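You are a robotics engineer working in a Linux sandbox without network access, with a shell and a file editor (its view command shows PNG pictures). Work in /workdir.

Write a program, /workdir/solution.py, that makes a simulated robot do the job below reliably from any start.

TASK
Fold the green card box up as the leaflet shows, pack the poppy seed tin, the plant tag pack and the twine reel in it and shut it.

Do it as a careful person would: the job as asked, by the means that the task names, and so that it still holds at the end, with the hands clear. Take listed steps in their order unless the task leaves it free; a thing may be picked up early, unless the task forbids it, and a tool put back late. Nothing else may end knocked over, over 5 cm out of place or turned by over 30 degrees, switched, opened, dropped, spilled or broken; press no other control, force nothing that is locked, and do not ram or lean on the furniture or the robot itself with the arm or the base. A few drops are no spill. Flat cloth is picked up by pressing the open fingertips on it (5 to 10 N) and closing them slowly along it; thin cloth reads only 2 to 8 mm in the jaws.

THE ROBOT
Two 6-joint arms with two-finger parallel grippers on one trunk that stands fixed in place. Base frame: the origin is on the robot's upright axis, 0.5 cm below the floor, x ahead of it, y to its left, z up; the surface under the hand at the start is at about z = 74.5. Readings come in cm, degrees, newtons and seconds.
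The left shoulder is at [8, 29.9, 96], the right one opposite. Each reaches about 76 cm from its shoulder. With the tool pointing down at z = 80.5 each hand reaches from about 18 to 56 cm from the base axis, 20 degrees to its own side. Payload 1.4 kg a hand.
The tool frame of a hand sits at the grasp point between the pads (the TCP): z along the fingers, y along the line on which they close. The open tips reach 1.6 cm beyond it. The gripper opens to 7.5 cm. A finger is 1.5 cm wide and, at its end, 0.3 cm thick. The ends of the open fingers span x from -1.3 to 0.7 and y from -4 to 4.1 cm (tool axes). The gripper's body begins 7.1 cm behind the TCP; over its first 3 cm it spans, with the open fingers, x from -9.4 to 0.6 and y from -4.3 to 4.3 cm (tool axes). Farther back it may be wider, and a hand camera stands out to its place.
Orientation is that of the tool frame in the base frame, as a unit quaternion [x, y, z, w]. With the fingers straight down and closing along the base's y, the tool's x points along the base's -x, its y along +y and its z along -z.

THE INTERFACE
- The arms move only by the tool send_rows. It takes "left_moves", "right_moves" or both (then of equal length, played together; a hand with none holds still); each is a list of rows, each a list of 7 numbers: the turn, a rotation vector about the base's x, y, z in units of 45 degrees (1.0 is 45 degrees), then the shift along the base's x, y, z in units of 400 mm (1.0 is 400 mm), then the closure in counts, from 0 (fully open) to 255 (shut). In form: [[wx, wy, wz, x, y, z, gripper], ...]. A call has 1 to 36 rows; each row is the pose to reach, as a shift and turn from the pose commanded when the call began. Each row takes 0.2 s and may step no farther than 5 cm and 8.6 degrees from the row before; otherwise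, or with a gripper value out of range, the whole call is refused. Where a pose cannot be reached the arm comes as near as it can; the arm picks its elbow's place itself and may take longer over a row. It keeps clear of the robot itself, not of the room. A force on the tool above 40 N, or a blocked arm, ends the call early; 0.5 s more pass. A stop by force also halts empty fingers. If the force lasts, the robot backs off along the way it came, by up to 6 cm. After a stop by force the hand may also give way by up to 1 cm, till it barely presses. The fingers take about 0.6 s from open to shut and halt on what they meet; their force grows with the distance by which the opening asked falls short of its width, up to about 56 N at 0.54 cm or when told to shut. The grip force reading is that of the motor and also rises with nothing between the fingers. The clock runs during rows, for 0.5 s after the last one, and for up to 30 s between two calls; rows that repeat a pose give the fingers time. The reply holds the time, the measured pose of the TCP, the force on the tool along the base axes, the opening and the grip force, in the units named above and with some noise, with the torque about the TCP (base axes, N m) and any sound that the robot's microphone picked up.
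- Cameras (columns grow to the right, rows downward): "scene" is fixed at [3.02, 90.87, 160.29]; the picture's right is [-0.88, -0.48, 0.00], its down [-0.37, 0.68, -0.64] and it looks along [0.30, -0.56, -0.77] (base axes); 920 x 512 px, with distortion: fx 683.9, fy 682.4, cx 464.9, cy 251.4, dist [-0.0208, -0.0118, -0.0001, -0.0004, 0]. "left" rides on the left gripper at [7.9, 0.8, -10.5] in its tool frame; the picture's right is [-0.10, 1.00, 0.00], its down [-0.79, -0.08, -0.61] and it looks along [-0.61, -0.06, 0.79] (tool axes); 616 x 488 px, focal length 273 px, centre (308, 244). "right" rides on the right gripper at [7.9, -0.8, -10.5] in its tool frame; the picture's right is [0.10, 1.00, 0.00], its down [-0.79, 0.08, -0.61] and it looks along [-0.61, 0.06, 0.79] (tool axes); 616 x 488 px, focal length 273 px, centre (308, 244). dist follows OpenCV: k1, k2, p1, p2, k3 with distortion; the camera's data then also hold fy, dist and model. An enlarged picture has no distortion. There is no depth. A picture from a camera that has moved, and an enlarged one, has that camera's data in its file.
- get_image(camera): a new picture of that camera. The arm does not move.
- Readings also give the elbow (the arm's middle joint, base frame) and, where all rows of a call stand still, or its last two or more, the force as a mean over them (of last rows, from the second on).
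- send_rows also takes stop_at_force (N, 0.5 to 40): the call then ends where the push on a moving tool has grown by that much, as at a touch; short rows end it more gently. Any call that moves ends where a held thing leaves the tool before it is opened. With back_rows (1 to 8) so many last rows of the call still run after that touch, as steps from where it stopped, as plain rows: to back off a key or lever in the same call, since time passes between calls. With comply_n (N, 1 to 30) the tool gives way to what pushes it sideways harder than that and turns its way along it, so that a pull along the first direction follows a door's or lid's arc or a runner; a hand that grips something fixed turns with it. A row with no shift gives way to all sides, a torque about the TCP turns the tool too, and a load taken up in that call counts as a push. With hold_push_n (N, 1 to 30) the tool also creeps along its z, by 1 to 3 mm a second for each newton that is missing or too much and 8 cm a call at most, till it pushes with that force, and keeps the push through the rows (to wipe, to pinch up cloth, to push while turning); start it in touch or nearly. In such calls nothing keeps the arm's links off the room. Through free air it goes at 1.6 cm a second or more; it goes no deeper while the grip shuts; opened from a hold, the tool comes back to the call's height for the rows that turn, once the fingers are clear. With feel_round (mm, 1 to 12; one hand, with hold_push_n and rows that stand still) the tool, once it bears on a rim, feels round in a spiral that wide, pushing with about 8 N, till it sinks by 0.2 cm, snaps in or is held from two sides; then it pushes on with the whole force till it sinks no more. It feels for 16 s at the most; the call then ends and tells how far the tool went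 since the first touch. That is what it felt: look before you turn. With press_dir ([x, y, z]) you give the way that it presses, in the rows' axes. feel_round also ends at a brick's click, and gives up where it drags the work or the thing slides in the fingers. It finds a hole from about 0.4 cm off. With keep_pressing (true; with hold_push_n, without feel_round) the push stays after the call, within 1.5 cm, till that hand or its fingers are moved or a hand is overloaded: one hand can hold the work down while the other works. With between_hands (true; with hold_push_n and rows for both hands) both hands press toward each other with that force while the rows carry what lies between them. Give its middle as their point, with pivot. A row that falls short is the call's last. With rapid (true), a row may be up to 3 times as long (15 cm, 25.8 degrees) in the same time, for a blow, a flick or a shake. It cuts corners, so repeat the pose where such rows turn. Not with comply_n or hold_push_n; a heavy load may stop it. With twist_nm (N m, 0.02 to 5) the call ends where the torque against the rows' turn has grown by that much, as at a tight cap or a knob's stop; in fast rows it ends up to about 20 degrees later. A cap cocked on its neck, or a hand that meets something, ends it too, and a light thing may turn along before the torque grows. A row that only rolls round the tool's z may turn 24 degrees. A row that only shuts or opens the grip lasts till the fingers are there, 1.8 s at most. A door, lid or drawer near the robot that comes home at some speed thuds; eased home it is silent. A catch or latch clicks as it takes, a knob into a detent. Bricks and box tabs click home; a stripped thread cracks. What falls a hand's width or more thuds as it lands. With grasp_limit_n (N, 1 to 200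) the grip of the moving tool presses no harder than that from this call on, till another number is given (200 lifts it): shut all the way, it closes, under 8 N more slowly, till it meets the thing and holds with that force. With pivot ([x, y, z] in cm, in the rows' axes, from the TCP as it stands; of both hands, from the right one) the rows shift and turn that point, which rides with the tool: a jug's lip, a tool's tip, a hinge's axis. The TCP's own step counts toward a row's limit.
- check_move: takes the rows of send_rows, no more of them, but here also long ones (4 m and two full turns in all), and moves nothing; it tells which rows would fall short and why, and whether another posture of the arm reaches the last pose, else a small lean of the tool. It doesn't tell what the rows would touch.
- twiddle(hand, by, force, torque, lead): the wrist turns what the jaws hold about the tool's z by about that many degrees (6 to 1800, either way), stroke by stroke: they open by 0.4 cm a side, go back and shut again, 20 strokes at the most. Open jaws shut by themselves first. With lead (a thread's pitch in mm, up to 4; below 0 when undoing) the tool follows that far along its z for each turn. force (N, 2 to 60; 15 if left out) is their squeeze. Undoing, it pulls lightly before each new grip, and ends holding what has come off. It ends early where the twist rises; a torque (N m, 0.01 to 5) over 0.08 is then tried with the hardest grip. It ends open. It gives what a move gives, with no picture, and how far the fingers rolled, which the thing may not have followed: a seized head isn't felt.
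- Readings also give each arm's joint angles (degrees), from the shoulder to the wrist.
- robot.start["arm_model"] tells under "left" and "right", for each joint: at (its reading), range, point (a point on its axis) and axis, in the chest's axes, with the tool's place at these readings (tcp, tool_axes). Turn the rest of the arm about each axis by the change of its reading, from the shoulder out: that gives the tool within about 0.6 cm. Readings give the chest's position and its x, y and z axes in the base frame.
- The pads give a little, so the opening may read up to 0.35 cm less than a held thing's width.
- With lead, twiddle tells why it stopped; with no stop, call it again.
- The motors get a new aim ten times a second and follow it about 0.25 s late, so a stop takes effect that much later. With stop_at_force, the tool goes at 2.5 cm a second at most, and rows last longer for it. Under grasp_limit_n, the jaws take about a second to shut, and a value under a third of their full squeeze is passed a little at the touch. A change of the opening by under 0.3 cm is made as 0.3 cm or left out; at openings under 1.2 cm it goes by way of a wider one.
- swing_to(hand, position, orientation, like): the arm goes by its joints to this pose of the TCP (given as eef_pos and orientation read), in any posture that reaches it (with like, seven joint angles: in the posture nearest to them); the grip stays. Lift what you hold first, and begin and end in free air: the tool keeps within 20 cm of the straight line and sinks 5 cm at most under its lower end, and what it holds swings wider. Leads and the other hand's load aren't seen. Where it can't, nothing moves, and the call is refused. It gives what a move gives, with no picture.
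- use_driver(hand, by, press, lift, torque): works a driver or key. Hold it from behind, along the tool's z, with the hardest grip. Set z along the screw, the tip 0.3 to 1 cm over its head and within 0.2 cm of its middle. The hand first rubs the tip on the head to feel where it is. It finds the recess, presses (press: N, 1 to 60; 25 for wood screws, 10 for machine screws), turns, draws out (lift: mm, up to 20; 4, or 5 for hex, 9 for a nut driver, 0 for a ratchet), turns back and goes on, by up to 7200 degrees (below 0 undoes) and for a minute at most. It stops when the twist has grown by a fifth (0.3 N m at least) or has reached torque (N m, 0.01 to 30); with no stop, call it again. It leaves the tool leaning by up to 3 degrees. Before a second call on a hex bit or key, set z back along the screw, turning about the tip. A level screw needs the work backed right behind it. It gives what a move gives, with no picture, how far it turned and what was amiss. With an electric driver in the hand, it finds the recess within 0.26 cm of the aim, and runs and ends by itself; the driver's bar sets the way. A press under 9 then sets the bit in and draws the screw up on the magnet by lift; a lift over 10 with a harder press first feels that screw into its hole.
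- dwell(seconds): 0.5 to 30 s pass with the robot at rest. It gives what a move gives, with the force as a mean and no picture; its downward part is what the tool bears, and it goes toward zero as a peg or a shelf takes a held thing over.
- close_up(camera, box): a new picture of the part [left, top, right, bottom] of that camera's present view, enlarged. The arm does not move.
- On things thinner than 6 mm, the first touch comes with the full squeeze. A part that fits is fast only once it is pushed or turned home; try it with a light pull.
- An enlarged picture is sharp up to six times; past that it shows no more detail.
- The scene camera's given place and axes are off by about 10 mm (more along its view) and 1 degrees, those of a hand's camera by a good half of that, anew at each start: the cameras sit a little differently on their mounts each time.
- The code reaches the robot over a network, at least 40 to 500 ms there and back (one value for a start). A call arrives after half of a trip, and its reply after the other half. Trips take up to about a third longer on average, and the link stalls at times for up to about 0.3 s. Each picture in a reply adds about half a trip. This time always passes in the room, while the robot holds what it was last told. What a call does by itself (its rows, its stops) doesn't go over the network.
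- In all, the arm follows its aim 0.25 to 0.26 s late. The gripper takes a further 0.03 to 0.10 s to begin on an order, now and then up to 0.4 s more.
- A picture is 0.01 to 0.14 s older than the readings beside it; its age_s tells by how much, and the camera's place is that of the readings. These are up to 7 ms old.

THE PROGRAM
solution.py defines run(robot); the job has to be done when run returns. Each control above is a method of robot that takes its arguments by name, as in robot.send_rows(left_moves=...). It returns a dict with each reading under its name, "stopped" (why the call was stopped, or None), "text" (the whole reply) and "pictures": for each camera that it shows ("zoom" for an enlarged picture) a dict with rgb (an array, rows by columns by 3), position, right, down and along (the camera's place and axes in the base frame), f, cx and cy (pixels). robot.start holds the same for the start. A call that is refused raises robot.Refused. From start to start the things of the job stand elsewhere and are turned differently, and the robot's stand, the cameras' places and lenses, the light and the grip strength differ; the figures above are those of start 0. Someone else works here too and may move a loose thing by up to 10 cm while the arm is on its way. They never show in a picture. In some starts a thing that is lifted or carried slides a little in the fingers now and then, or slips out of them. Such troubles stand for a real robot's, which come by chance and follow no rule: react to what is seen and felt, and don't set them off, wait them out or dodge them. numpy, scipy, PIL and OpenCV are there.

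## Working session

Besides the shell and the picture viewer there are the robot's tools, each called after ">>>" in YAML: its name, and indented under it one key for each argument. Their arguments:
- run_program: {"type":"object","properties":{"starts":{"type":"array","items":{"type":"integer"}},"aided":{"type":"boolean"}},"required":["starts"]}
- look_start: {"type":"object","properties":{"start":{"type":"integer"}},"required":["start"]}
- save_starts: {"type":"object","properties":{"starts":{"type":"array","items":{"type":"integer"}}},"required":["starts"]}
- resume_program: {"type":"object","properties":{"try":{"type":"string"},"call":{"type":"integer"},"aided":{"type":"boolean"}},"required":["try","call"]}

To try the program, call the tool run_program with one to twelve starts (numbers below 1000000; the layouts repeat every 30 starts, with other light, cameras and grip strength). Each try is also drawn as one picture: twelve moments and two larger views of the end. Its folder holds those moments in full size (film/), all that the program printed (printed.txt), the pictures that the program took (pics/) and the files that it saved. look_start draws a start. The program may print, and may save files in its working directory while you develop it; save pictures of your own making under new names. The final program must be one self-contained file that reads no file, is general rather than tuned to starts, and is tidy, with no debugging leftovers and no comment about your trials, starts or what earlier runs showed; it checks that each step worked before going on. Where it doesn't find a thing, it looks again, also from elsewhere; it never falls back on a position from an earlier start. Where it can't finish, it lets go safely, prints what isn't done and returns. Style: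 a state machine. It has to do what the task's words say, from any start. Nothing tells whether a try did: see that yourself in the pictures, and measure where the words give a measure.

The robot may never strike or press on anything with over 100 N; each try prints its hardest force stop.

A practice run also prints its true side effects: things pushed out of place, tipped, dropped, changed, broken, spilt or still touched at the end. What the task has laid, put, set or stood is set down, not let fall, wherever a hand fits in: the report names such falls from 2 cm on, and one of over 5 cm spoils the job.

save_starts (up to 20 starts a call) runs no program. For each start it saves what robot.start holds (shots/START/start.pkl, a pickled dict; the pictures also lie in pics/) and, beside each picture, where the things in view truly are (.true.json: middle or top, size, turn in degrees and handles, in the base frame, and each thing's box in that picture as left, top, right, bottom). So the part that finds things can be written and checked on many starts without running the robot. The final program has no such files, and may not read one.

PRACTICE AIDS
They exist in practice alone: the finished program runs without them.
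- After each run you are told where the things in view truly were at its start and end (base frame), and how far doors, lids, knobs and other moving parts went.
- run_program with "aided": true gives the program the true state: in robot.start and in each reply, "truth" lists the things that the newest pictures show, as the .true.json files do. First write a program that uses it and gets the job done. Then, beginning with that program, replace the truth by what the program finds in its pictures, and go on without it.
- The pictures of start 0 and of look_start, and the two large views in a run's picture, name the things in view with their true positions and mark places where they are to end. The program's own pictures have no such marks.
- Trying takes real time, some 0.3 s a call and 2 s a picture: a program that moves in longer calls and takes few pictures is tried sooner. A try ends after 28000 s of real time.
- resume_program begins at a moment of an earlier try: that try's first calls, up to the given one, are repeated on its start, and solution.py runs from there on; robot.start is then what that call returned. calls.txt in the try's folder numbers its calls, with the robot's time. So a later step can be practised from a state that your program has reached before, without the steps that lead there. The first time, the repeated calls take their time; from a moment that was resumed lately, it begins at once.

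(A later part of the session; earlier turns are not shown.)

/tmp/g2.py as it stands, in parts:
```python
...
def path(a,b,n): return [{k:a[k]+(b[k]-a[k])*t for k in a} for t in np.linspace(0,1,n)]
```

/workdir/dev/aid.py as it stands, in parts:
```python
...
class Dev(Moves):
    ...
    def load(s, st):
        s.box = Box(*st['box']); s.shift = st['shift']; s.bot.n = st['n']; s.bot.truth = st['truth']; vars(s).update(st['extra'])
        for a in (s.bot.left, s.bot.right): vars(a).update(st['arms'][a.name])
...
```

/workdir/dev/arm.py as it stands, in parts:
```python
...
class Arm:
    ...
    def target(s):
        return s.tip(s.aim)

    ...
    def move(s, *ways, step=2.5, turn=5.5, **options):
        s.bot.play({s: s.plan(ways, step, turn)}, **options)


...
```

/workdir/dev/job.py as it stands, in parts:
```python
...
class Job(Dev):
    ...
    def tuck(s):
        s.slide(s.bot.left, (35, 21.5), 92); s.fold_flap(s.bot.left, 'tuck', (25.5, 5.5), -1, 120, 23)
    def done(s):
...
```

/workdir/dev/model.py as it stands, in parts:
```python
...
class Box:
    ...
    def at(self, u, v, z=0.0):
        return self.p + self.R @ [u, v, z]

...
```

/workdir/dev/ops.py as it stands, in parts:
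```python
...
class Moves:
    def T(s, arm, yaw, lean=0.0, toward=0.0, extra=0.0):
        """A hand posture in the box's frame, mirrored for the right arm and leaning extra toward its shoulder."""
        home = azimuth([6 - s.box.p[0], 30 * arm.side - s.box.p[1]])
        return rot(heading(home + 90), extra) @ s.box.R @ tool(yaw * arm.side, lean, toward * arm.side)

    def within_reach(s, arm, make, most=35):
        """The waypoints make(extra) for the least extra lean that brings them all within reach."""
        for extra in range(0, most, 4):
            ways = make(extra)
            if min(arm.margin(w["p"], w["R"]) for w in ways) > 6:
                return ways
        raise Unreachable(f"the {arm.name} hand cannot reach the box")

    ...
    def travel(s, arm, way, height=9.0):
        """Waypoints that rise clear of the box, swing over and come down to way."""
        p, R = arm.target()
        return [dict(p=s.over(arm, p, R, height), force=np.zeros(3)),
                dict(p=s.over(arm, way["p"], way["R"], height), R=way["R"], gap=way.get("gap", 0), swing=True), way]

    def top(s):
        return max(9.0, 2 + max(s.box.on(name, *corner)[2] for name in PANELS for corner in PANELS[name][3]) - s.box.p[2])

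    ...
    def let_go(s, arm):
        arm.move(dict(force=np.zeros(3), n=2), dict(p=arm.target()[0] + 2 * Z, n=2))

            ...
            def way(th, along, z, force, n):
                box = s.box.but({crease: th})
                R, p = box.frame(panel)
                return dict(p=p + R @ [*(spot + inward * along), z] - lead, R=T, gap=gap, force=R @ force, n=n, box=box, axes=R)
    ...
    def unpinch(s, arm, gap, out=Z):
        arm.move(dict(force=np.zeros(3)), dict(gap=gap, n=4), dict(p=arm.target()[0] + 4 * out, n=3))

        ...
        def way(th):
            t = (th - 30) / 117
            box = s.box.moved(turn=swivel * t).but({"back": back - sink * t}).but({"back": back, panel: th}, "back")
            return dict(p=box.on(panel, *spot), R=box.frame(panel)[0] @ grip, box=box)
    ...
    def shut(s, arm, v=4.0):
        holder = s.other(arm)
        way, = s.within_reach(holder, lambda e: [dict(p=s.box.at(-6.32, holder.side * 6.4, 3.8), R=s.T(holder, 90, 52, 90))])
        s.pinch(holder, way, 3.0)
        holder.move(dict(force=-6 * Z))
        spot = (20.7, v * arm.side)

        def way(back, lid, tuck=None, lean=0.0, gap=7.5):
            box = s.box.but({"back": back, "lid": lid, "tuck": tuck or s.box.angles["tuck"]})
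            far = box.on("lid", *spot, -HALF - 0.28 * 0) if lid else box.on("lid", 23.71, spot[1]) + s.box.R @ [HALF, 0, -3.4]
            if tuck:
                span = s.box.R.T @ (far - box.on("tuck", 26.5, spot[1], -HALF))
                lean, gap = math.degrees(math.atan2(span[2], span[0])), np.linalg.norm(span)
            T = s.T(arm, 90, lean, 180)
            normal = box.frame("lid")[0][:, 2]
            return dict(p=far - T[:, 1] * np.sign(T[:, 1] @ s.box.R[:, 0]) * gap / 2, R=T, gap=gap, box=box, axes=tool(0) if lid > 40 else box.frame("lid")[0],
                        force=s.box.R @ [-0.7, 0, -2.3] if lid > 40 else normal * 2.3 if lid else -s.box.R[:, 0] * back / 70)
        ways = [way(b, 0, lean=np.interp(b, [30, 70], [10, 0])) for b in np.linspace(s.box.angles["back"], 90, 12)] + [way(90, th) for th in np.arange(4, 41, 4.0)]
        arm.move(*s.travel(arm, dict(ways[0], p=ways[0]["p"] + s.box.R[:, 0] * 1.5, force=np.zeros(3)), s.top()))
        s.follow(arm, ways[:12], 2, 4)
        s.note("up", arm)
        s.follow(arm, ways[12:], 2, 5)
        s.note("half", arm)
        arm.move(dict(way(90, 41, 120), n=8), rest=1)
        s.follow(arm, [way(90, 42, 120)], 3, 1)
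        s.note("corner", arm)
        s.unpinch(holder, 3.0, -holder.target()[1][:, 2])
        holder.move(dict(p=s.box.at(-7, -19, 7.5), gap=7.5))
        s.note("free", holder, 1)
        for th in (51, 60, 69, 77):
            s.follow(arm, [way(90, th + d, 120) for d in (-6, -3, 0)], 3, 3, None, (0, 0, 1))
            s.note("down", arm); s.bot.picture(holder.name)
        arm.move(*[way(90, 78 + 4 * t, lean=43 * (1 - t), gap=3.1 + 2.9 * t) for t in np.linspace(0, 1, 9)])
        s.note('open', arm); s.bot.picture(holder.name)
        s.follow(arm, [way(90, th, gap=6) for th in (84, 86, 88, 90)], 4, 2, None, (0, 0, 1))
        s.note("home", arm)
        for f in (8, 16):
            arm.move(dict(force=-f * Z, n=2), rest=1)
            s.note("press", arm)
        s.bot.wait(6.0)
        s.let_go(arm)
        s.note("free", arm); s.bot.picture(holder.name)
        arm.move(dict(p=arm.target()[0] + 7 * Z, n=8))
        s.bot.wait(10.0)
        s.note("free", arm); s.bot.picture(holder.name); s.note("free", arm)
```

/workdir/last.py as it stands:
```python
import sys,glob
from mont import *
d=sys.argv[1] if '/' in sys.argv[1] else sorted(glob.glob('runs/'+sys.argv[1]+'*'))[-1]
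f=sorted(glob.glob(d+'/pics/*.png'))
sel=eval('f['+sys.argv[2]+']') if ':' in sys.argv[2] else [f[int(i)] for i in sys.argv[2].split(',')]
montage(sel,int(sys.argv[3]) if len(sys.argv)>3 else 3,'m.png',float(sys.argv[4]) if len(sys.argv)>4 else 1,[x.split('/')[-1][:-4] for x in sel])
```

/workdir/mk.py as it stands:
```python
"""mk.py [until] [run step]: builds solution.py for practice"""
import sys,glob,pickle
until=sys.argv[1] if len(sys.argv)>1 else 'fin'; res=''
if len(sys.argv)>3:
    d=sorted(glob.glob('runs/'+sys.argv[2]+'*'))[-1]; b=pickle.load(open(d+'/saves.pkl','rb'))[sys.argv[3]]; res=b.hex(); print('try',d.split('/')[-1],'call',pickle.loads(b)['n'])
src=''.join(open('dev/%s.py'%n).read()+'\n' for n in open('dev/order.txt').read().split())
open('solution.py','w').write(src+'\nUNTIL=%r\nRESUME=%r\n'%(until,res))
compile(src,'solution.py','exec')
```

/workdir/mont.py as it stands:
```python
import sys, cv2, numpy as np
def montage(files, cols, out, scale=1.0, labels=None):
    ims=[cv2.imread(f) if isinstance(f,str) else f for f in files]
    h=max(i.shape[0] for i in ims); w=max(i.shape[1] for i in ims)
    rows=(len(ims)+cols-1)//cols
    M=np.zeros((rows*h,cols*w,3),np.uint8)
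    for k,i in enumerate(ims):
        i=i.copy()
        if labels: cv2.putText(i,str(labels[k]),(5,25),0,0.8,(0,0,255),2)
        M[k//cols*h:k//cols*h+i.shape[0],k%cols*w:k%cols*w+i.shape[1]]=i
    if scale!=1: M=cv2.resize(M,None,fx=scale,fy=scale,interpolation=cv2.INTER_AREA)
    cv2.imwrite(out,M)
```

>>> resume_program:
  try: "058_start21"
  call: 197
  aided: true

```text
start 21: the program ran to its end; ended at 660 s after 50 calls; force stops 0; side effects: swap box lid is still touched; picture: runs/060_start21/film.png
truly, at the start (base frame, cm): green card box middle [43.7, 16.5, 74.0], turned -91.0 degrees; poppy seed tin middle [30.1, -10.3, 75.3], turned -90.0 degrees; green card box inside top [43.9, 16.5, 74.2], turned -91.0 degrees; plant tag pack middle [38.7, -10.3, 75.1], turned -86.0 degrees; twine reel middle [47.2, -10.2, 75.2], turned -90.0 degrees; green card box wall top middle [32.0, 16.7, 74.0], turned to -0.0 degrees (shut 90.0, open 0.0); green card box inner wall middle [29.4, 16.7, 74.0], turned to 0.0 degrees (shut 90.0, open 0.0); green card box front wall middle [34.7, 16.7, 74.0], turned to -0.0 degrees (shut 90.0, open 0.0); green card box right front ear middle [34.3, 4.7, 74.0], turned to -0.0 degrees (shut 90.0, open 0.0); green card box right side middle [43.6, 4.5, 74.0], turned to 0.0 degrees (shut 90.0, open 0.0); green card box left front ear middle [34.7, 28.7, 74.0], turned to -0.0 degrees (shut 90.0, open 0.0); goods tray middle [38.7, -10.3, 74.4], turned -90.0 degrees; green card box left side middle [43.9, 28.6, 74.0], turned to 0.0 degrees (shut 90.0, open 0.0); green card box back wall middle [52.8, 16.4, 74.0], turned to -0.0 degrees (shut 90.0, open 0.0); green card box right back ear middle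 [52.6, 4.4, 74.0], turned to 0.0 degrees (shut 90.0, open 0.0); green card box left back ear middle [52.9, 28.4, 74.0], turned to 0.0 degrees (shut 90.0, open 0.0)
truly, at the end (base frame, cm): green card box middle [25.1, 17.1, 74.0], turned -83.0 degrees; poppy seed tin middle [30.1, -10.3, 75.3], turned -90.0 degrees; green card box inside top [25.2, 17.1, 74.2], turned -83.0 degrees; plant tag pack middle [38.7, -10.3, 75.1], turned -86.0 degrees; twine reel middle [47.2, -10.2, 75.2], turned -90.0 degrees; green card box lid flap middle [31.9, 17.9, 90.7], turned to 71.4 degrees (shut 90.0, open 0.0); green card box lid middle [34.1, 18.2, 84.0], turned to 37.9 degrees (shut 90.0, open 0.0); green card box left lid wing middle [31.2, 27.2, 84.2], turned to 88.0 degrees (shut 90.0, open 0.0); green card box right lid wing middle [33.4, 8.7, 84.2], turned to 85.8 degrees (shut 90.0, open 0.0); green card box right side middle [26.2, 7.5, 76.4], turned to 89.5 degrees (shut 90.0, open 0.0); goods tray middle [38.7, -10.3, 74.4], turned -90.0 degrees; green card box left back ear middle [30.6, 24.8, 76.4], turned to 87.5 degrees (shut 90.0, open 0.0); green card box back wall middle [33.0, 18.1, 76.0], turned to 55.0 degrees (shut 90.0, open 0.0); green card box left side middle [23.9, 26.7, 76.4], turned to 90.2 degrees (shut 90.0, open 0.0); green card box right back ear middle [32.3, 10.9, 76.4], turned to 87.0 degrees (shut 90.0, open 0.0); green card box wall top middle [18.8, 16.4, 78.7], turned to 89.5 degrees (shut 90.0, open 0.0)
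truly, parts that move: green card box wall top turns from 90 (shut) to 0 (open) degrees: -0 at the start, -0 to 90.5 on the way, 89.5 at the end; green card box inner wall turns from 90 (shut) to 0 (open) degrees: 0 at the start, 0 to 90.2 on the way, 89.6 at the end; green card box front wall turns from 90 (shut) to 0 (open) degrees: -0 at the start, -0 to 90.5 on the way, 89.4 at the end; green card box right front ear turns from 90 (shut) to 0 (open) degrees: -0 at the start, -0 to -0 on the way, -0 at the end; green card box right side turns from 90 (shut) to 0 (open) degrees: 0 at the start, 0 to 89.9 on the way, 89.5 at the end; green card box left front ear turns from 90 (shut) to 0 (open) degrees: -0 at the start, -0 to -0 on the way, -0 at the end; green card box left side turns from 90 (shut) to 0 (open) degrees: 0 at the start, 0 to 90.9 on the way, 90.2 at the end; green card box back wall turns from 90 (shut) to 0 (open) degrees: -0 at the start, -0 to 90.6 on the way, 55 at the end
.2, -75.0, 0)
200 look l [-0.1 -9.8  6.2] e [-0.1 -0.1 -0.3] F [ 0  0 -2] g 2.5 wing+ 88 box (33.9, 22.1, 2.0, 0)
202 pinch l [21.6  5.8 10.1] e [-0.4  0.3 -0.4] F [-2 -1  2] g 0.43 tuck 24 lid 3 box (34.1, 21.8, 2.0, 4)
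203 over l [21.5  6.1  4.5] e [-0.4  0.6 -1. ] F [2 0 1] g 0.22 tuck 120 back 33 box (33.7, 21.9, 2.0, 24)
207 look l [19.6  5.4 14.4] e [-0.  -0.1 -0.1] F [ 1  1 -2] g 3.01 tuck 71 lid 0 box (34.0, 21.8, 2.0, 0)
== done 207 t 575.5
208 pinch l [-0.1 -9.3  2.2] e [-0.1  0.3 -0.4] F [-1  0  2] g 0.22 box (33.8, 21.7, 3.0, 0)
210 look l [ 0.  -9.9  6.3] e [ 0.  -0.2 -0.3] F [ 1  1 -2] g 2.5 box (36.3, 16.8, -89.0, 0)
== close 211 t 595.0
212 pinch r [-6.6 -6.6  3.4] e [-0.3 -0.2 -0.4] F [0 0 2] g 0.88 inner 90 front 90
217 up l [ 2.5  4.1 13.3] e [-0.6  0.1 -0.4] F [ 5 -1  0] g 7.51 lid 6 side- 89 bear- 89 bear+ 89 back 86 side+ 90 box (36.1, 16.9, -88.0, 1)
220 half l [-2.3  4.1 12.1] e [0.7 0.1 0.1] F [6 1 1] g 7.51 tuck 69 lid 28 bear- 90 bear+ 90 back 91 box (35.8, 17.1, -86.0, 1)
223 corner l [ 1.   4.4 12.4] e [2.1 0.4 0.8] F [6 2 4] g 3.65 tuck 103 lid 12 back 90 box (34.7, 17.3, -85.0, 0)
225 free r [ -6.6 -19.3   7.4] e [ 0.4 -0.3 -0.1] F [ 2  2 -2] g 7.49 tuck 104 lid 11 front 89 box (34.0, 16.7, -86.0, 0)
227 down l [-0.5  3.7 11.7] e [ 1.5 -0.3  1.5] F [2 2 8] g 3.64 lid 20 back 89 box (33.6, 16.7, -87.0, 0)
229 down l [-1.   3.8 10.8] e [ 1.7 -0.2  2. ] F [ 1 -1  9] g 3.62 lid 38 bear+ 89 back 82 box (33.5, 16.7, -87.0, 0)
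231 down l [-1.   3.6  9.5] e [ 2.2 -0.4  2.2] F [ 0  2 14] g 3.62 tuck 105 lid 59 back 69
233 down l [-0.6  3.7  9.6] e [ 3.  -0.3  3.7] F [ 2  4 18] g 3.6 tuck 116 wing+ 87 bear+ 92 back 71 wing- 85 box (33.5, 16.6, -86.0, 0)
235 open l [-0.5  3.2  7.8] e [ 5.1 -0.8  1.7] F [1 1 9] g 6.08 lid 57 wing+ 88 tuck 70 bear+ 88 back 65 wing- 86 side- 90 box (33.4, 16.5, -86.0, 0)
238 home l [0.2 3.2 6.7] e [ 5.9 -0.8  1.8] F [ 3  3 17] g 6.08 lid 63 tuck 85 back 60 bear- 87
239 press l [0.2 3.3 6.5] e [ 5.9 -0.7  1.6] F [ 4  0 16] g 6.08 tuck 86 bear- 88
240 press l [0.1 3.2 6.3] e [ 5.7 -0.8  1.4] F [ 2  1 24] g 6.08 bear- 89 box (33.3, 16.5, -86.0, 0)
242 free l [-3.5  3.6  7.5] e [ 2.2 -0.4  0.6] F [1 0 1] g 6.07 lid 55 tuck 87 back 59 bear- 87 box (28.6, 17.0, -87.0, 0)
TEXT 244 ['stopped in row 4 (left hand): left']
246 free l [-5.6  4.1 14. ] e [0.  0.1 0.1] F [ 1 -1 -2] g 5.98 tuck 71 lid 38 back 55 box (25.1, 17.1, -83.0, 0)
247 free l [-5.6  4.1 14. ] e [0.  0.1 0.1] F [ 1 -1 -2] g 5.98
== fin 247 t 659.4
```

```bash
cd /workdir && python3 - <<'E'
import glob,cv2,numpy as np
rows=[]
for r in ('058','060'):
    f=sorted(glob.glob('runs/%s*/pics/*.png'%r))[:4]
    rows.append(np.hstack([cv2.resize(cv2.imread(x)[::-1,::-1][100:370,230:480],None,fx=1.4,fy=1.4) for x in f]))
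cv2.imwrite('m.png',np.vstack(rows))
E
```

```text
(no output)
```

View /workdir/m.png

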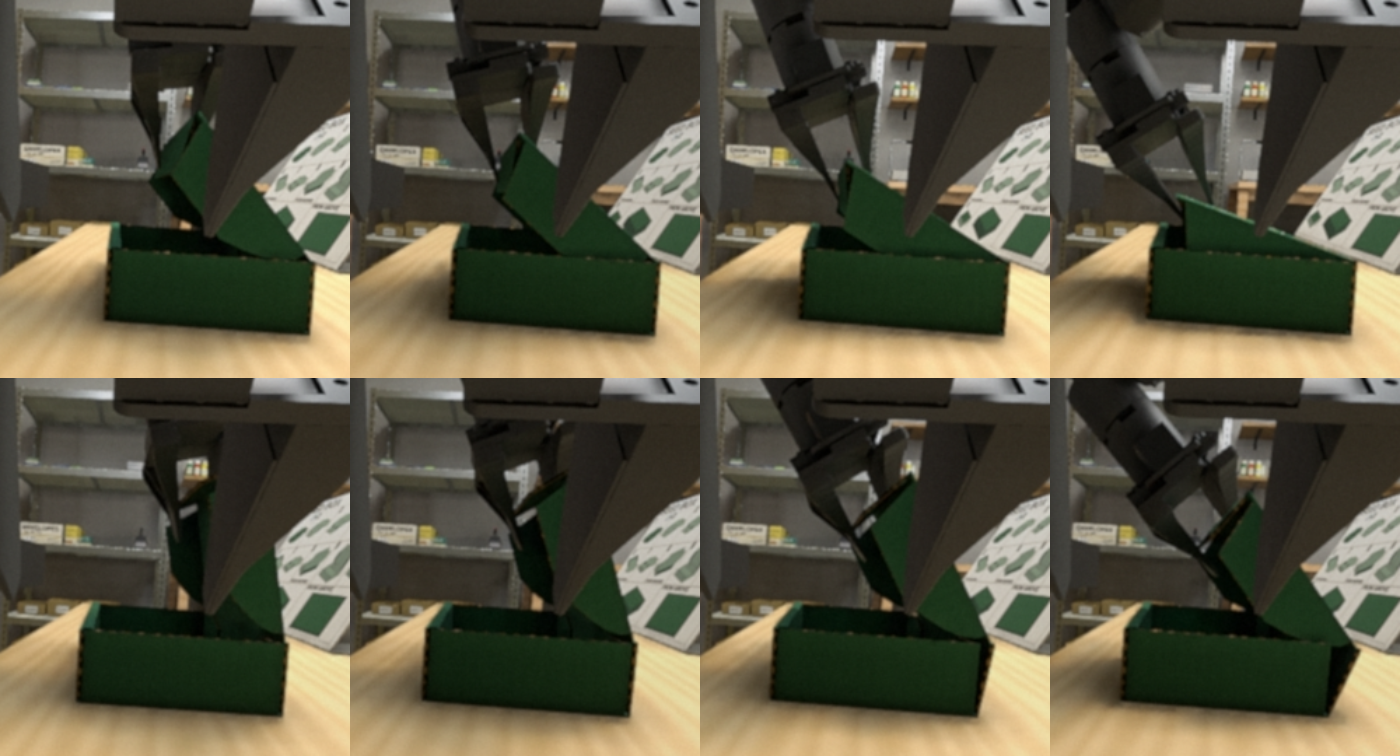

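```bash
cd /workdir && python3 - <<'E'
s=open('dev/ops.py').read()
s=s.replace("[way(90, th) for th in np.arange(4, 41, 4.0)]","[way(90, th) for th in np.arange(4, 61, 4.0)]")
s=s.replace("way(90, 41, 120), n=8","way(90, 58, 120), n=8").replace("[way(90, 42, 120)]","[way(90, 59, 120)]").replace("for th in (51, 60, 69, 77):","for th in (66, 75):")
s=s.replace("way(90, 78 + 4 * t,","way(90, 76 + 5 * t,")
s=s.replace("for f in (8, 16):\n            arm.move(dict(force=-f * Z","for f in (5, 10):\n            arm.move(dict(force=-f * Z")
s=s.replace("if lid > 40","if lid > 61")
open('dev/ops.py','w').write(s)
E
python3 mk.py fin 060 close
```

```text
try 060_start21 call 211
```

>>> resume_program:
  try: "060_start21"
  call: 211
  aided: true

```text
start 21: the program ran to its end; ended at 658 s after 32 calls; force stops 0; side effects: swap box lid is still touched; picture: runs/061_start21/film.png
truly, at the start (base frame, cm): green card box middle [43.7, 16.5, 74.0], turned -91.0 degrees; poppy seed tin middle [30.1, -10.3, 75.3], turned -90.0 degrees; green card box inside top [43.9, 16.5, 74.2], turned -91.0 degrees; plant tag pack middle [38.7, -10.3, 75.1], turned -86.0 degrees; twine reel middle [47.2, -10.2, 75.2], turned -90.0 degrees; green card box wall top middle [32.0, 16.7, 74.0], turned to -0.0 degrees (shut 90.0, open 0.0); green card box inner wall middle [29.4, 16.7, 74.0], turned to 0.0 degrees (shut 90.0, open 0.0); green card box front wall middle [34.7, 16.7, 74.0], turned to -0.0 degrees (shut 90.0, open 0.0); green card box right front ear middle [34.3, 4.7, 74.0], turned to -0.0 degrees (shut 90.0, open 0.0); green card box right side middle [43.6, 4.5, 74.0], turned to 0.0 degrees (shut 90.0, open 0.0); green card box left front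 ear middle [34.7, 28.7, 74.0], turned to -0.0 degrees (shut 90.0, open 0.0); goods tray middle [38.7, -10.3, 74.4], turned -90.0 degrees; green card box left side middle [43.9, 28.6, 74.0], turned to 0.0 degrees (shut 90.0, open 0.0); green card box back wall middle [52.8, 16.4, 74.0], turned to -0.0 degrees (shut 90.0, open 0.0); green card box right back ear middle [52.6, 4.4, 74.0], turned to 0.0 degrees (shut 90.0, open 0.0); green card box left back ear middle [52.9, 28.4, 74.0], turned to 0.0 degrees (shut 90.0, open 0.0)
truly, at the end (base frame, cm): green card box middle [25.5, 16.4, 74.0], turned -81.0 degrees; poppy seed tin middle [30.1, -10.3, 75.3], turned -90.0 degrees; green card box inside top [25.7, 16.4, 74.2], turned -81.0 degrees; plant tag pack middle [38.7, -10.3, 75.1], turned -86.0 degrees; twine reel middle [47.2, -10.2, 75.2], turned -90.0 degrees; green card box lid flap middle [31.8, 17.4, 90.7], turned to 71.4 degrees (shut 90.0, open 0.0); green card box lid middle [34.1, 17.8, 84.1], turned to 38.1 degrees (shut 90.0, open 0.0); green card box left lid wing middle [30.9, 26.7, 84.2], turned to 88.2 degrees (shut 90.0, open 0.0); green card box right side middle [27.0, 6.9, 76.4], turned to 89.3 degrees (shut 90.0, open 0.0); green card box right lid wing middle [33.9, 8.3, 84.2], turned to 85.5 degrees (shut 90.0, open 0.0); green card box left back ear middle [30.7, 24.3, 76.4], turned to 87.6 degrees (shut 90.0, open 0.0); goods tray middle [38.7, -10.3, 74.4], turned -90.0 degrees; green card box back wall middle [33.3, 17.7, 76.0], turned to 56.6 degrees (shut 90.0, open 0.0); green card box left side middle [23.9, 25.9, 76.4], turned to 90.2 degrees (shut 90.0, open 0.0); green card box wall top middle [19.2, 15.4, 78.7], turned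 to 89.3 degrees (shut 90.0, open 0.0); green card box inner wall middle [19.6, 15.4, 76.4], turned to 89.8 degrees (shut 90.0, open 0.0)
truly, parts that move: green card box wall top turns from 90 (shut) to 0 (open) degrees: -0 at the start, -0 to 90.5 on the way, 89.3 at the end; green card box inner wall turns from 90 (shut) to 0 (open) degrees: 0 at the start, 0 to 89.8 on the way, 89.8 at the end; green card box front wall turns from 90 (shut) to 0 (open) degrees: -0 at the start, -0 to 90.5 on the way, 89.4 at the end; green card box right front ear turns from 90 (shut) to 0 (open) degrees: -0 at the start, -0 to 89.6 on the way, 89.6 at the end; green card box right side turns from 90 (shut) to 0 (open) degrees: 0 at the start, 0 to 89.9 on the way, 89.3 at the end; green card box left front ear turns from 90 (shut) to 0 (open) degrees: -0 at the start, -0 to -0 on the way, -0 at the end; green card box left side turns from 90 (shut) to 0 (open) degrees: 0 at the start, 0 to 90.8 on the way, 90.2 at the end; green card box back wall turns from 90 (shut) to 0 (open) degrees: -0 at the start, -0 to 90.6 on the way, 56.6 at the end
== close 211 t 595.0
212 pinch r [-6.6 -6.6  3.4] e [-0.3 -0.2 -0.4] F [-1 -1  2] g 0.88 side- 90 top 90 front 90 bear- 85 back 33 side+ 91 bear+ 86 wing- 86 wing+ 88 tuck 71 box (36.3, 16.8, -89.0, 0)
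217 up l [ 2.4  4.  13.2] e [-0.7  0.  -0.4] F [4 0 0] g 7.51 lid 6 side- 89 bear- 89 bear+ 89 back 86 side+ 90 box (36.1, 16.9, -88.0, 1)
221 half l [-2.4  4.1 11.1] e [2.7 0.1 1.6] F [6 3 8] g 7.51 tuck 64 lid 30 front 89 bear- 90 bear+ 90 back 90 box (35.6, 17.2, -86.0, 0)
224 corner l [-0.6  4.2 10.6] e [2.1 0.2 1.6] F [8 4 6] g 3.37 tuck 73 lid 29 front 90 back 91 box (34.9, 17.3, -84.0, 0)
226 free r [ -6.8 -19.3   7.3] e [ 0.2 -0.3 -0.2] F [ 3  1 -1] g 7.51 tuck 72 lid 30 top 89 back 90 front 89 box (34.6, 16.8, -83.0, 0)
228 down l [-1.2  3.6  9.9] e [ 2.  -0.4  2.1] F [-1  1 10] g 3.35 tuck 73 lid 40 bear+ 89 back 87 fear- 90 box (34.5, 16.9, -84.0, 0)
230 down l [-1.4  3.6  8.5] e [ 2.1 -0.4  2.3] F [-1  2 13] g 3.37 tuck 72 lid 60 back 77 box (34.5, 16.8, -84.0, 0)
232 open l [-0.2  3.2  8.3] e [ 5.4 -0.8  2. ] F [ 1  0 10] g 5.98 lid 61 tuck 68 bear+ 88 back 62 bear- 87 box (34.0, 16.0, -83.0, 0)
235 home l [0.4 3.3 6.9] e [ 6.1 -0.7  2. ] F [ 3  3 16] g 5.96 lid 63 tuck 88 back 60 box (33.9, 16.0, -83.0, 0)
236 press l [0.6 3.2 6.8] e [ 6.3 -0.8  2. ] F [ 2  1 14] g 5.94 tuck 90 bear- 88
237 press l [0.7 3.2 6.5] e [ 6.3 -0.8  1.6] F [ 2  1 16] g 5.92 tuck 95 bear- 90
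239 free l [-3.5  3.5  7.6] e [ 2.2 -0.5  0.7] F [2 0 2] g 5.89 lid 53 tuck 96 back 59 bear- 87 box (28.6, 16.3, -84.0, 0)
242 free l [-5.8  4.1 13.8] e [-0.1  0.1 -0.1] F [ 0  0 -2] g 5.83 tuck 71 lid 38 back 57 inner 90 box (25.5, 16.4, -81.0, 0)
243 free l [-5.8  4.1 13.8] e [-0.1  0.1 -0.1] F [ 0  0 -2] g 5.83
== fin 243 t 657.7
```

```bash
cd /workdir && python3 dev/dry.py 40.5 13 0 close; python3 - <<'E'
s=open('dev/ops.py').read()
a=s.index("        way, = s.within_reach(holder, lambda e: [dict(p=s.box.at(-6.32"); b=s.index("        spot = (20.7")
s=s[:a]+'''        T = s.T(holder, 125, 55, 125)
        p = s.box.at(-6.2, holder.side * 9.0, 4.85) - T @ [0.45, 0, -0.6]
        holder.move(*s.travel(holder, dict(p=p + 1.5 * Z, R=T, gap=0), s.top()), dict(p=p, n=3), dict(force=-14 * Z, n=3))
'''+s[b:]
s=s.replace("        s.unpinch(holder, 3.0, -holder.target()[1][:, 2])\n        holder.move(dict(p=s.box.at(-7, -19, 7.5), gap=7.5))","        s.let_go(holder)\n        holder.move(dict(p=s.box.at(-7, -19, 7.5), R=s.T(holder, 90, 52, 90)), dict(gap=7.5))")
open('dev/ops.py','w').write(s)
E
python3 mk.py fin 060 close;  python3 dev/dry.py 40.5 13 0 close
```

```text
close ikr 11.2 r.cam/goods 0.7 r.cam/table 3.1 r.finger/front 0.1 r.finger/top 0.1 r.finger/inner 0.0 r.finger/fear- 0.0 ikl 9.0 -far -7.1 l.finger/lid 0.0 l.body/tuck 1.4 l.finger/tuck 0.1 r.body/tuck 0.5 r.finger/tuck 0.0 r.body/lid 0.4 Lfinger/Rbody 1.8 ghost/real 0.6 r.body/wing- 1.0 Lfinger/Rfinger 0.8 Lbody/Rbody 1.8 r.finger/lid 0.1 Lbody/Rfinger 0.6 r.finger/wing- 0.5 ghost/ghost 0.9 -q3 -159.3 l.arm/plate 2.3 l.g/plate 1.9 l.finger/top 0.1 l.finger/inner 0.1 l.finger/front 0.3
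time 565
try 060_start21 call 211
close ikr 11.2 r.cam/goods 0.9 r.finger/fear- 0.2 r.finger/top 0.2 r.finger/inner 0.1 r.cam/table 3.3 r.finger/side- 0.5 r.finger/front 0.2 r.g/plate 1.9 ikl 9.0 -far -7.1 l.finger/lid 0.0 l.body/tuck 1.4 l.finger/tuck 0.1 Lfinger/Rbody 2.2 ghost/real 1.8 Lfinger/Rfinger 1.9 Lbody/Rbody 1.7 Lbody/Rfinger 1.8 ghost/ghost 2.0 -q3 -159.3 l.arm/plate 2.3 l.g/plate 1.9 l.finger/top 0.1 l.finger/inner 0.1 l.finger/front 0.3
time 563
```

>>> resume_program:
  try: "060_start21"
  call: 211
  aided: true

```text
start 21: the program ran to its end; ended at 654 s after 30 calls; force stops 0; side effects: none; picture: runs/062_start21/film.png
truly, at the start (base frame, cm): green card box middle [43.7, 16.5, 74.0], turned -91.0 degrees; poppy seed tin middle [30.1, -10.3, 75.3], turned -90.0 degrees; green card box inside top [43.9, 16.5, 74.2], turned -91.0 degrees; plant tag pack middle [38.7, -10.3, 75.1], turned -86.0 degrees; twine reel middle [47.2, -10.2, 75.2], turned -90.0 degrees; green card box wall top middle [32.0, 16.7, 74.0], turned to -0.0 degrees (shut 90.0, open 0.0); green card box inner wall middle [29.4, 16.7, 74.0], turned to 0.0 degrees (shut 90.0, open 0.0); green card box front wall middle [34.7, 16.7, 74.0], turned to -0.0 degrees (shut 90.0, open 0.0); green card box right front ear middle [34.3, 4.7, 74.0], turned to -0.0 degrees (shut 90.0, open 0.0); green card box right side middle [43.6, 4.5, 74.0], turned to 0.0 degrees (shut 90.0, open 0.0); green card box left front ear middle [34.7, 28.7, 74.0], turned to -0.0 degrees (shut 90.0, open 0.0); goods tray middle [38.7, -10.3, 74.4], turned -90.0 degrees; green card box left side middle [43.9, 28.6, 74.0], turned to 0.0 degrees (shut 90.0, open 0.0);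 green card box back wall middle [52.8, 16.4, 74.0], turned to -0.0 degrees (shut 90.0, open 0.0); green card box right back ear middle [52.6, 4.4, 74.0], turned to 0.0 degrees (shut 90.0, open 0.0); green card box left back ear middle [52.9, 28.4, 74.0], turned to 0.0 degrees (shut 90.0, open 0.0)
truly, at the end (base frame, cm): green card box middle [35.0, 17.9, 74.0], turned -87.0 degrees; poppy seed tin middle [30.1, -10.3, 75.3], turned -90.0 degrees; green card box inside top [35.1, 17.9, 74.2], turned -87.0 degrees; plant tag pack middle [38.7, -10.3, 75.1], turned -86.0 degrees; twine reel middle [47.2, -10.2, 75.2], turned -90.0 degrees; green card box wall top middle [28.6, 17.6, 78.7], turned to 93.0 degrees (shut 90.0, open 0.0); green card box lid middle [35.7, 17.9, 78.4], turned to 95.6 degrees (shut 90.0, open 0.0); green card box inner wall middle [29.0, 17.6, 76.4], turned to 86.1 degrees (shut 90.0, open 0.0); green card box front wall middle [28.3, 17.6, 76.4], turned to 89.4 degrees (shut 90.0, open 0.0); green card box lid flap middle [29.5, 17.6, 76.2], turned to 84.0 degrees (shut 90.0, open 0.0); goods tray middle [38.7, -10.3, 74.4], turned -90.0 degrees; green card box right side middle [35.4, 8.2, 76.4], turned to 89.8 degrees (shut 90.0, open 0.0); green card box right lid wing middle [35.9, 8.6, 76.6], turned to 87.8 degrees (shut 90.0, open 0.0); green card box left lid wing middle [35.1, 27.1, 76.6], turned to 88.0 degrees (shut 90.0, open 0.0); green card box left side middle [34.5, 27.5, 76.4], turned to 90.3 degrees (shut 90.0, open 0.0); green card box right front ear middle [28.9, 10.9, 76.4], turned to 89.6 degrees (shut 90.0, open 0.0)
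truly, parts that move: green card box wall top turns from 90 (shut) to 0 (open) degrees: -0 at the start, -0 to 93.1 on the way, 93 at the end; green card box inner wall turns from 90 (shut) to 0 (open) degrees: 0 at the start, 0 to 88.6 on the way, 86.1 at the end; green card box front wall turns from 90 (shut) to 0 (open) degrees: -0 at the start, -0 to 90.5 on the way, 89.4 at the end; green card box right front ear turns from 90 (shut) to 0 (open) degrees: -0 at the start, -0 to 90 on the way, 89.6 at the end; green card box right side turns from 90 (shut) to 0 (open) degrees: 0 at the start, 0 to 89.9 on the way, 89.8 at the end; green card box left front ear turns from 90 (shut) to 0 (open) degrees: -0 at the start, -0 to -0 on the way, -0 at the end; green card box left side turns from 90 (shut) to 0 (open) degrees: 0 at the start, 0 to 90.8 on the way, 90.3 at the end; green card box back wall turns from 90 (shut) to 0 (open) degrees: -0 at the start, -0 to 90 on the way, 87.5 at the end
== close 211 t 595.0
217 up l [ 2.   3.9 13.2] e [-1.1 -0.1 -0.5] F [5 0 0] g 7.51 tuck 71 fear- 90 lid 6 side- 90 wing+ 88 top 93 inner 86 front 90 wing- 86 bear- 90 back 89 box (36.3, 17.4, -89.0, 1)
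220 half l [-5.4  4.1  9.5] e [-0.3  0.1 -0. ] F [3 0 2] g 7.51 wing- 87 lid 54 front 89 side+ 90 box (35.0, 18.1, -82.0, 0)
222 corner l [-5.   4.1  7.7] e [-2.3  0.1 -1.3] F [ 1 -3  2] g 3.15 tuck 115 lid 74 bear+ 89 box (34.8, 18.2, -81.0, 0)
224 free r [ -6.8 -19.1   7.4] e [ 0.2 -0.1 -0.1] F [ 0  0 -3] g 7.51 tuck 98 back 85 box (35.7, 18.1, -85.0, 0)
226 down l [-4.8  4.4  6.6] e [-1.7  0.4 -1.2] F [0 0 3] g 3.13 tuck 96 lid 77 bear+ 90 back 89 box (35.9, 18.2, -86.0, 0)
228 down l [-4.3  4.6  5.5] e [-0.8  0.6 -0.7] F [-3  1  8] g 3.1 tuck 100 lid 84 bear+ 89 back 86 box (36.3, 18.2, -87.0, 0)
230 open l [-5.4  3.8  5.8] e [ 0.1 -0.2 -0.5] F [-2  1  2] g 6.05 tuck 92 lid 86 back 87 wing- 88 box (35.6, 17.6, -88.0, 0)
233 home l [-6.3  4.   4.6] e [-0.6  0.  -0.3] F [0 0 4] g 6.05 tuck 88 lid 93 back 90 bear+ 90 box (35.0, 17.9, -87.0, 0)
234 press l [-6.3  3.9  4.5] e [-0.6 -0.1 -0.4] F [-1 -1 10] g 6.03 tuck 86 lid 94
235 press l [-6.2  3.9  4.4] e [-0.5 -0.1 -0.4] F [-2 -1 16] g 6.01 back 89
237 free l [-5.5  3.6  6.9] e [ 0.2 -0.4  0. ] F [-1  0 -1] g 6.05 lid 96 tuck 84 back 88 bear+ 89
240 free l [-6.   4.  13.7] e [-0.3 -0.  -0.1] F [ 0  0 -2] g 6.05
241 free l [-6.   4.  13.7] e [-0.3 -0.  -0.1] F [ 0  0 -2] g 6.05
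== fin 241 t 653.6
```

```bash
cd /workdir && python3 - <<'E'
import pickle
for r in ('058','062'):
  L=pickle.load(open('runs/%s_start21/log.pkl'%r,'rb'))
  for l in L[-13:]:
    a={t['name'][15:]:t['now'] for t in l[3].get('truth') or [] if 'now' in t}
    print(l[0],l[1],l[3].get('time_s'),[a.get(k) for k in ('back wall','lid','lid flap','front wall','wall top','inner wall','left lid wing','right lid wing')],l[3].get('left_ft_force'))
E
python3 last.py 062 -2: 2 1
```

```text
246 get_image None [90.5, 73.0, 134.1, 89.4, 88.8, 90.4, 88.2, 87.3] None
247 send_rows 683.8 [90.5, 83.5, 132.3, 89.4, 88.8, 90.4, 88.2, 87.5] [0.1, 0.6, 4.6]
248 get_image None [90.5, 83.7, 132.2, 89.4, 88.8, 90.4, 88.2, 87.5] None
249 send_rows 686.4 [88.7, 82.8, 94.4, 89.4, 88.8, 90.3, 88.1, 87.4] [-1.5, 0.3, 1.4]
250 get_image None [89.3, 82.8, 94.8, 89.4, 88.8, 90.3, 88.1, 87.4] None
251 send_rows 687.6 [90.5, 88.2, 92.4, 89.4, 88.8, 90.3, 88.1, 87.6] [0.0, -0.5, 2.7]
252 send_rows 688.6 [90.5, 90.3, 92.3, 89.4, 88.8, 90.3, 88.1, 87.6] [-0.1, -0.9, 3.1]
253 send_rows 689.8 [90.5, 92.7, 92.3, 89.5, 88.8, 90.3, 88.1, 87.7] [-1.2, -1.3, 13.0]
254 send_rows 691.0 [90.5, 92.7, 92.3, 89.4, 88.8, 90.3, 88.1, 87.7] [-1.8, -0.5, 19.7]
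255 dwell 697.6 [90.5, 92.7, 92.4, 89.4, 88.8, 90.3, 88.1, 87.7] [-1.0, -1.1, 19.3]
256 send_rows 699.1 [85.6, 77.6, 92.5, 89.4, 88.8, 90.3, 88.1, 87.5] [0.2, -1.7, -1.2]
257 get_image None [85.6, 77.6, 92.5, 89.4, 88.8, 90.3, 88.1, 87.5] None
258 dwell 705.9 [85.6, 77.6, 92.5, 89.4, 88.8, 90.3, 88.1, 87.5] [0.3, -0.4, -1.5]
229 get_image None [86.3, 83.4, 99.9, 89.4, 93.0, 86.1, 88.2, None] None
230 send_rows 627.9 [87.3, 86.1, 91.7, 89.4, 93.1, 86.1, 88.1, 87.6] [-2.2, 1.0, 2.0]
231 get_image None [87.3, 86.5, 91.5, 89.4, 93.1, 86.1, 88.1, 87.6] None
232 send_rows 629.1 [90.0, 91.3, 88.9, 89.4, 93.1, 86.1, 88.1, 87.7] [1.2, 1.9, 2.7]
233 send_rows 630.1 [90.0, 92.6, 87.6, 89.4, 93.1, 86.1, 88.1, 87.7] [-0.3, -0.2, 4.0]
234 send_rows 631.3 [89.5, 93.6, 86.4, 89.4, 93.1, 86.1, 88.1, 87.8] [-0.7, -0.8, 9.8]
235 send_rows 632.6 [88.7, 94.4, 85.5, 89.4, 93.1, 86.1, 88.1, 87.8] [-1.9, -1.2, 16.5]
236 dwell 639.2 [87.5, 95.6, 84.0, 89.4, 93.0, 86.1, 88.0, 87.8] [-1.3, -1.0, 15.6]
237 send_rows 640.6 [87.5, 95.6, 84.0, 89.4, 93.0, 86.1, 88.0, None] [-0.7, 0.3, -1.1]
238 get_image None [87.5, 95.6, 84.0, 89.4, 93.0, 86.1, 88.0, None] None
239 send_rows 643.0 [None, 95.6, 84.0, 89.4, 93.0, 86.1, 88.0, 87.8] [-1.0, -0.3, -0.5]
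240 dwell 653.6 [None, 95.6, 84.0, 89.4, 93.0, 86.1, 88.0, 87.8] [0.3, 0.4, -1.9]
241 get_image None [None, 95.6, 84.0, 89.4, 93.0, 86.1, 88.0, 87.8] None
```

View /workdir/m.png

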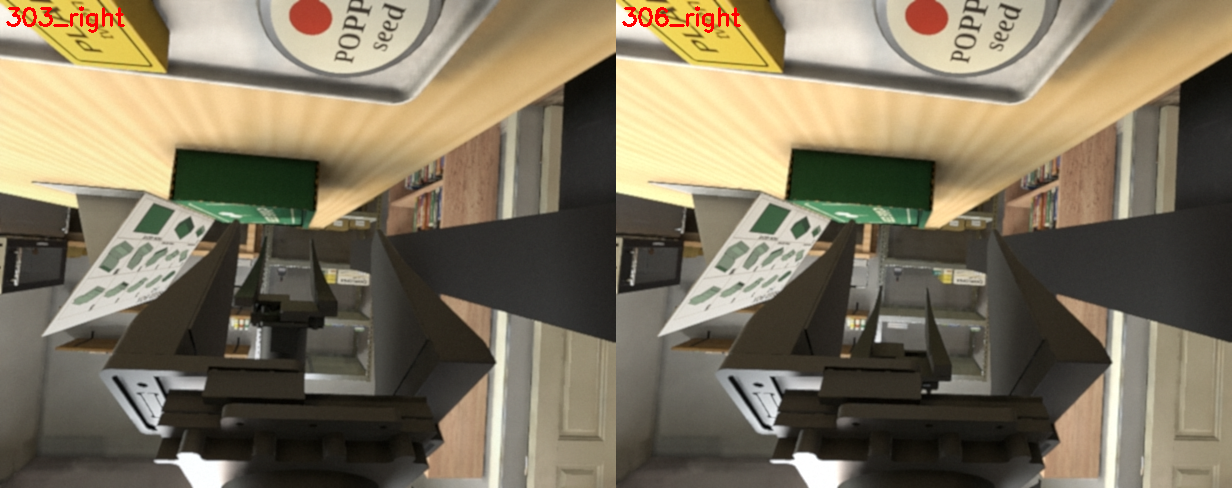

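```bash
cd /workdir && sed -i "s/'tuck', (25.5, 5.5), -1, 120, 23)/'tuck', (25.5, 5.5), -1, 138, 23)/" dev/job.py && python3 - <<'E'
s=open('dev/ops.py').read()
s=s.replace("np.arange(4, 61, 4.0)]","np.arange(4, 49, 4.0)]")
s=s.replace("way(90, 58, 120), n=8","way(90, 47, 120), n=8").replace("[way(90, 59, 120)]","[way(90, 48, 120)]").replace("for th in (66, 75):","for th in (57, 66, 75):")
open('dev/ops.py','w').write(s)
E
python3 mk.py fin 058 tuck
```

```text
try 058_start21 call 197
```

>>> resume_program:
  try: "058_start21"
  call: 197
  aided: true

```text
start 21: the program ran to its end; ended at 652 s after 45 calls; force stops 0; side effects: none; picture: runs/063_start21/film.png
truly, at the start (base frame, cm): green card box middle [43.7, 16.5, 74.0], turned -91.0 degrees; poppy seed tin middle [30.1, -10.3, 75.3], turned -90.0 degrees; green card box inside top [43.9, 16.5, 74.2], turned -91.0 degrees; plant tag pack middle [38.7, -10.3, 75.1], turned -86.0 degrees; twine reel middle [47.2, -10.2, 75.2], turned -90.0 degrees; green card box wall top middle [32.0, 16.7, 74.0], turned to -0.0 degrees (shut 90.0, open 0.0); green card box inner wall middle [29.4, 16.7, 74.0], turned to 0.0 degrees (shut 90.0, open 0.0); green card box front wall middle [34.7, 16.7, 74.0], turned to -0.0 degrees (shut 90.0, open 0.0); green card box right front ear middle [34.3, 4.7, 74.0], turned to -0.0 degrees (shut 90.0, open 0.0); green card box right side middle [43.6, 4.5, 74.0], turned to 0.0 degrees (shut 90.0, open 0.0); green card box left front ear middle [34.7, 28.7, 74.0], turned to -0.0 degrees (shut 90.0, open 0.0); goods tray middle [38.7, -10.3, 74.4], turned -90.0 degrees; green card box left side middle [43.9, 28.6, 74.0], turned to 0.0 degrees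 (shut 90.0, open 0.0); green card box back wall middle [52.8, 16.4, 74.0], turned to -0.0 degrees (shut 90.0, open 0.0); green card box right back ear middle [52.6, 4.4, 74.0], turned to 0.0 degrees (shut 90.0, open 0.0); green card box left back ear middle [52.9, 28.4, 74.0], turned to 0.0 degrees (shut 90.0, open 0.0)
truly, at the end (base frame, cm): green card box middle [34.7, 17.9, 74.0], turned -85.0 degrees; poppy seed tin middle [30.1, -10.3, 75.3], turned -90.0 degrees; green card box inside top [34.8, 17.9, 74.2], turned -85.0 degrees; plant tag pack middle [38.7, -10.3, 75.1], turned -86.0 degrees; twine reel middle [47.2, -10.2, 75.2], turned -90.0 degrees; green card box wall top middle [28.3, 17.3, 78.7], turned to 90.6 degrees (shut 90.0, open 0.0); green card box lid middle [35.2, 17.9, 78.4], turned to 94.0 degrees (shut 90.0, open 0.0); green card box front wall middle [28.0, 17.3, 76.4], turned to 89.4 degrees (shut 90.0, open 0.0); green card box lid flap middle [29.1, 17.4, 76.1], turned to 85.9 degrees (shut 90.0, open 0.0); goods tray middle [38.7, -10.3, 74.4], turned -90.0 degrees; green card box right side middle [35.5, 8.3, 76.4], turned to 89.6 degrees (shut 90.0, open 0.0); green card box right lid wing middle [35.9, 8.7, 76.6], turned to 87.7 degrees (shut 90.0, open 0.0); green card box left lid wing middle [34.2, 27.2, 76.6], turned to 88.2 degrees (shut 90.0, open 0.0); green card box left side middle [33.8, 27.5, 76.4], turned to 90.4 degrees (shut 90.0, open 0.0); green card box back wall middle [41.3, 18.5, 76.4], turned to 89.1 degrees (shut 90.0, open 0.0)
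truly, parts that move: green card box wall top turns from 90 (shut) to 0 (open) degrees: -0 at the start, -0 to 90.6 on the way, 90.6 at the end; green card box inner wall turns from 90 (shut) to 0 (open) degrees: 0 at the start, 0 to 0 on the way, 0 at the end; green card box front wall turns from 90 (shut) to 0 (open) degrees: -0 at the start, -0 to 89.4 on the way, 89.4 at the end; green card box right front ear turns from 90 (shut) to 0 (open) degrees: -0 at the start, -0 to 89.6 on the way, 89.6 at the end; green card box right side turns from 90 (shut) to 0 (open) degrees: 0 at the start, 0 to 89.9 on the way, 89.6 at the end; green card box left front ear turns from 90 (shut) to 0 (open) degrees: -0 at the start, -0 to -0 on the way, -0 at the end; green card box left side turns from 90 (shut) to 0 (open) degrees: 0 at the start, 0 to 90.8 on the way, 90.4 at the end; green card box back wall turns from 90 (shut) to 0 (open) degrees: -0 at the start, -0 to 90.6 on the way, 89.1 at the end
== tuck 197 t 518.5
198 pinch l [-0.5 -9.7  2. ] e [-0.5 -0.  -0.5] F [-2  1  1] g 0.22 side- 90 bear- 85 top 90 front 89 back 32 wing- 86 bear+ 86 lid -1 side+ 91 wing+ 88 box (32.2, 20.2, -75.0, 0)
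200 look l [-0.1 -9.8  6.3] e [-0.1 -0.1 -0.3] F [ 0  0 -2] g 2.5 box (33.9, 22.0, 2.0, 0)
202 pinch l [21.7  5.8 10.1] e [-0.4  0.3 -0.4] F [-3 -1  2] g 0.27 tuck 28 lid 3 box (34.2, 21.8, 3.0, 4)
203 over l [21.4  5.8  3.1] e [-0.5  0.3 -0.9] F [-1  0  1] g 0.27 tuck 137 box (33.8, 22.1, 2.0, 28)
207 look l [18.4  5.4 13.9] e [-0.  -0.1 -0.2] F [-1  1 -1] g 3.04 tuck 82 lid 0 back 33 box (34.0, 21.5, 3.0, 0)
== done 207 t 575.5
208 pinch l [-0.1 -9.3  2. ] e [-0.1  0.4 -0.6] F [0 0 2] g 0.22 box (33.9, 21.4, 4.0, 0)
210 look l [-0.1 -9.8  6.2] e [-0.1 -0.1 -0.4] F [ 0  0 -1] g 2.54 box (36.2, 16.9, -89.0, 0)
== close 211 t 593.6
216 up l [ 2.2  4.  13.3] e [-0.9  0.  -0.4] F [ 5 -1  0] g 7.45 lid 6 side- 89 bear- 90 bear+ 90 back 90 side+ 90 box (36.5, 17.4, -89.0, 0)
219 half l [-4.3  4.1 11. ] e [-0.3  0.1 -0.1] F [4 0 0] g 7.47 lid 44 box (35.7, 17.9, -85.0, 1)
221 corner l [-3.7  4.2  9.9] e [-2.   0.2 -0.7] F [ 1 -1  2] g 3.08 tuck 117 lid 55 wing- 87 box (35.3, 18.0, -83.0, 0)
223 free r [ -6.8 -19.1   7.4] e [ 0.2 -0.1 -0.1] F [ 0  1 -3] g 7.49 lid 56 back 89 box (35.4, 18.0, -83.0, 0)
225 down l [-4.3  4.4  8.4] e [-1.7  0.4 -0.9] F [ 2 -2  2] g 3.08 tuck 115 lid 64 fear- 90 back 90 box (35.5, 18.2, -84.0, 0)
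227 down l [-4.7  4.3  6.7] e [-1.6  0.3 -1.1] F [1 1 3] g 3.08 tuck 113 lid 74 box (35.5, 18.3, -85.0, 0)
229 down l [-4.6  4.5  5.3] e [-1.1  0.5 -0.9] F [-3  0  8] g 3.02 tuck 107 lid 84 bear+ 89 back 86 wing- 88 box (35.8, 18.3, -86.0, 0)
231 open l [-5.1  3.7  5.9] e [ 0.5 -0.3 -0.4] F [-2  1  2] g 6.01 tuck 94 top 91 bear+ 90 back 88 box (35.5, 17.5, -87.0, 0)
234 home l [-6.2  3.9  4.6] e [-0.5 -0.1 -0.2] F [-1 -1  4] g 6.01 tuck 88 lid 92 back 90 box (34.7, 17.9, -85.0, 0)
235 press l [-6.2  3.9  4.5] e [-0.6 -0.1 -0.4] F [-1  0  9] g 6.01 tuck 87 lid 93 side- 90
236 press l [-6.2  3.8  4.5] e [-0.5 -0.2 -0.4] F [-1 -2 14] g 5.99
238 free l [-5.5  3.7  6.8] e [ 0.2 -0.3 -0.1] F [-1  0 -2] g 6.01 lid 94 tuck 86 back 89
241 free l [-6.   3.9 13.8] e [-0.4 -0.1 -0.1] F [ 0 -1 -2] g 6.01
242 free l [-6.   3.9 13.8] e [-0.4 -0.1 -0.1] F [ 0 -1 -2] g 6.01
== fin 242 t 652.3
```

```bash
cd /workdir && ls runs | sed 's/.*_//' | sort | uniq -c; python3 - <<'E'
import pickle,glob,os
for d in sorted(glob.glob('runs/*')):
    if not os.path.exists(d+'/log.pkl'): continue
    try: L=pickle.load(open(d+'/log.pkl','rb'))
    except Exception as e: continue
    out={}
    for l in L:
        r=[x for x in (l if isinstance(l,tuple) else [l]) if isinstance(x,dict) and 'truth' in x]
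        for t in (r[0]['truth'] or []) if r else []:
            if t['name'].endswith('right side') and 'now' in t: out.setdefault('s',[]).append(t['now'])
    s=out.get('s',[0])
    if max(s)>100:
        i=s.index(max(s)); print(d[5:],max(s),s[i+1:i+6])
E
```

```text
      3 start0
      1 start10
     12 start17
     10 start18
     36 start21
025_start17 134.8 [77.0, 77.0, 77.0, 77.0, 77.0]
028_start21 124.3 [71.2, 71.2, 71.2, 71.2, 71.2]
030_start21 138.4 [81.1, 81.1, 81.1, 81.1, 81.1]
```

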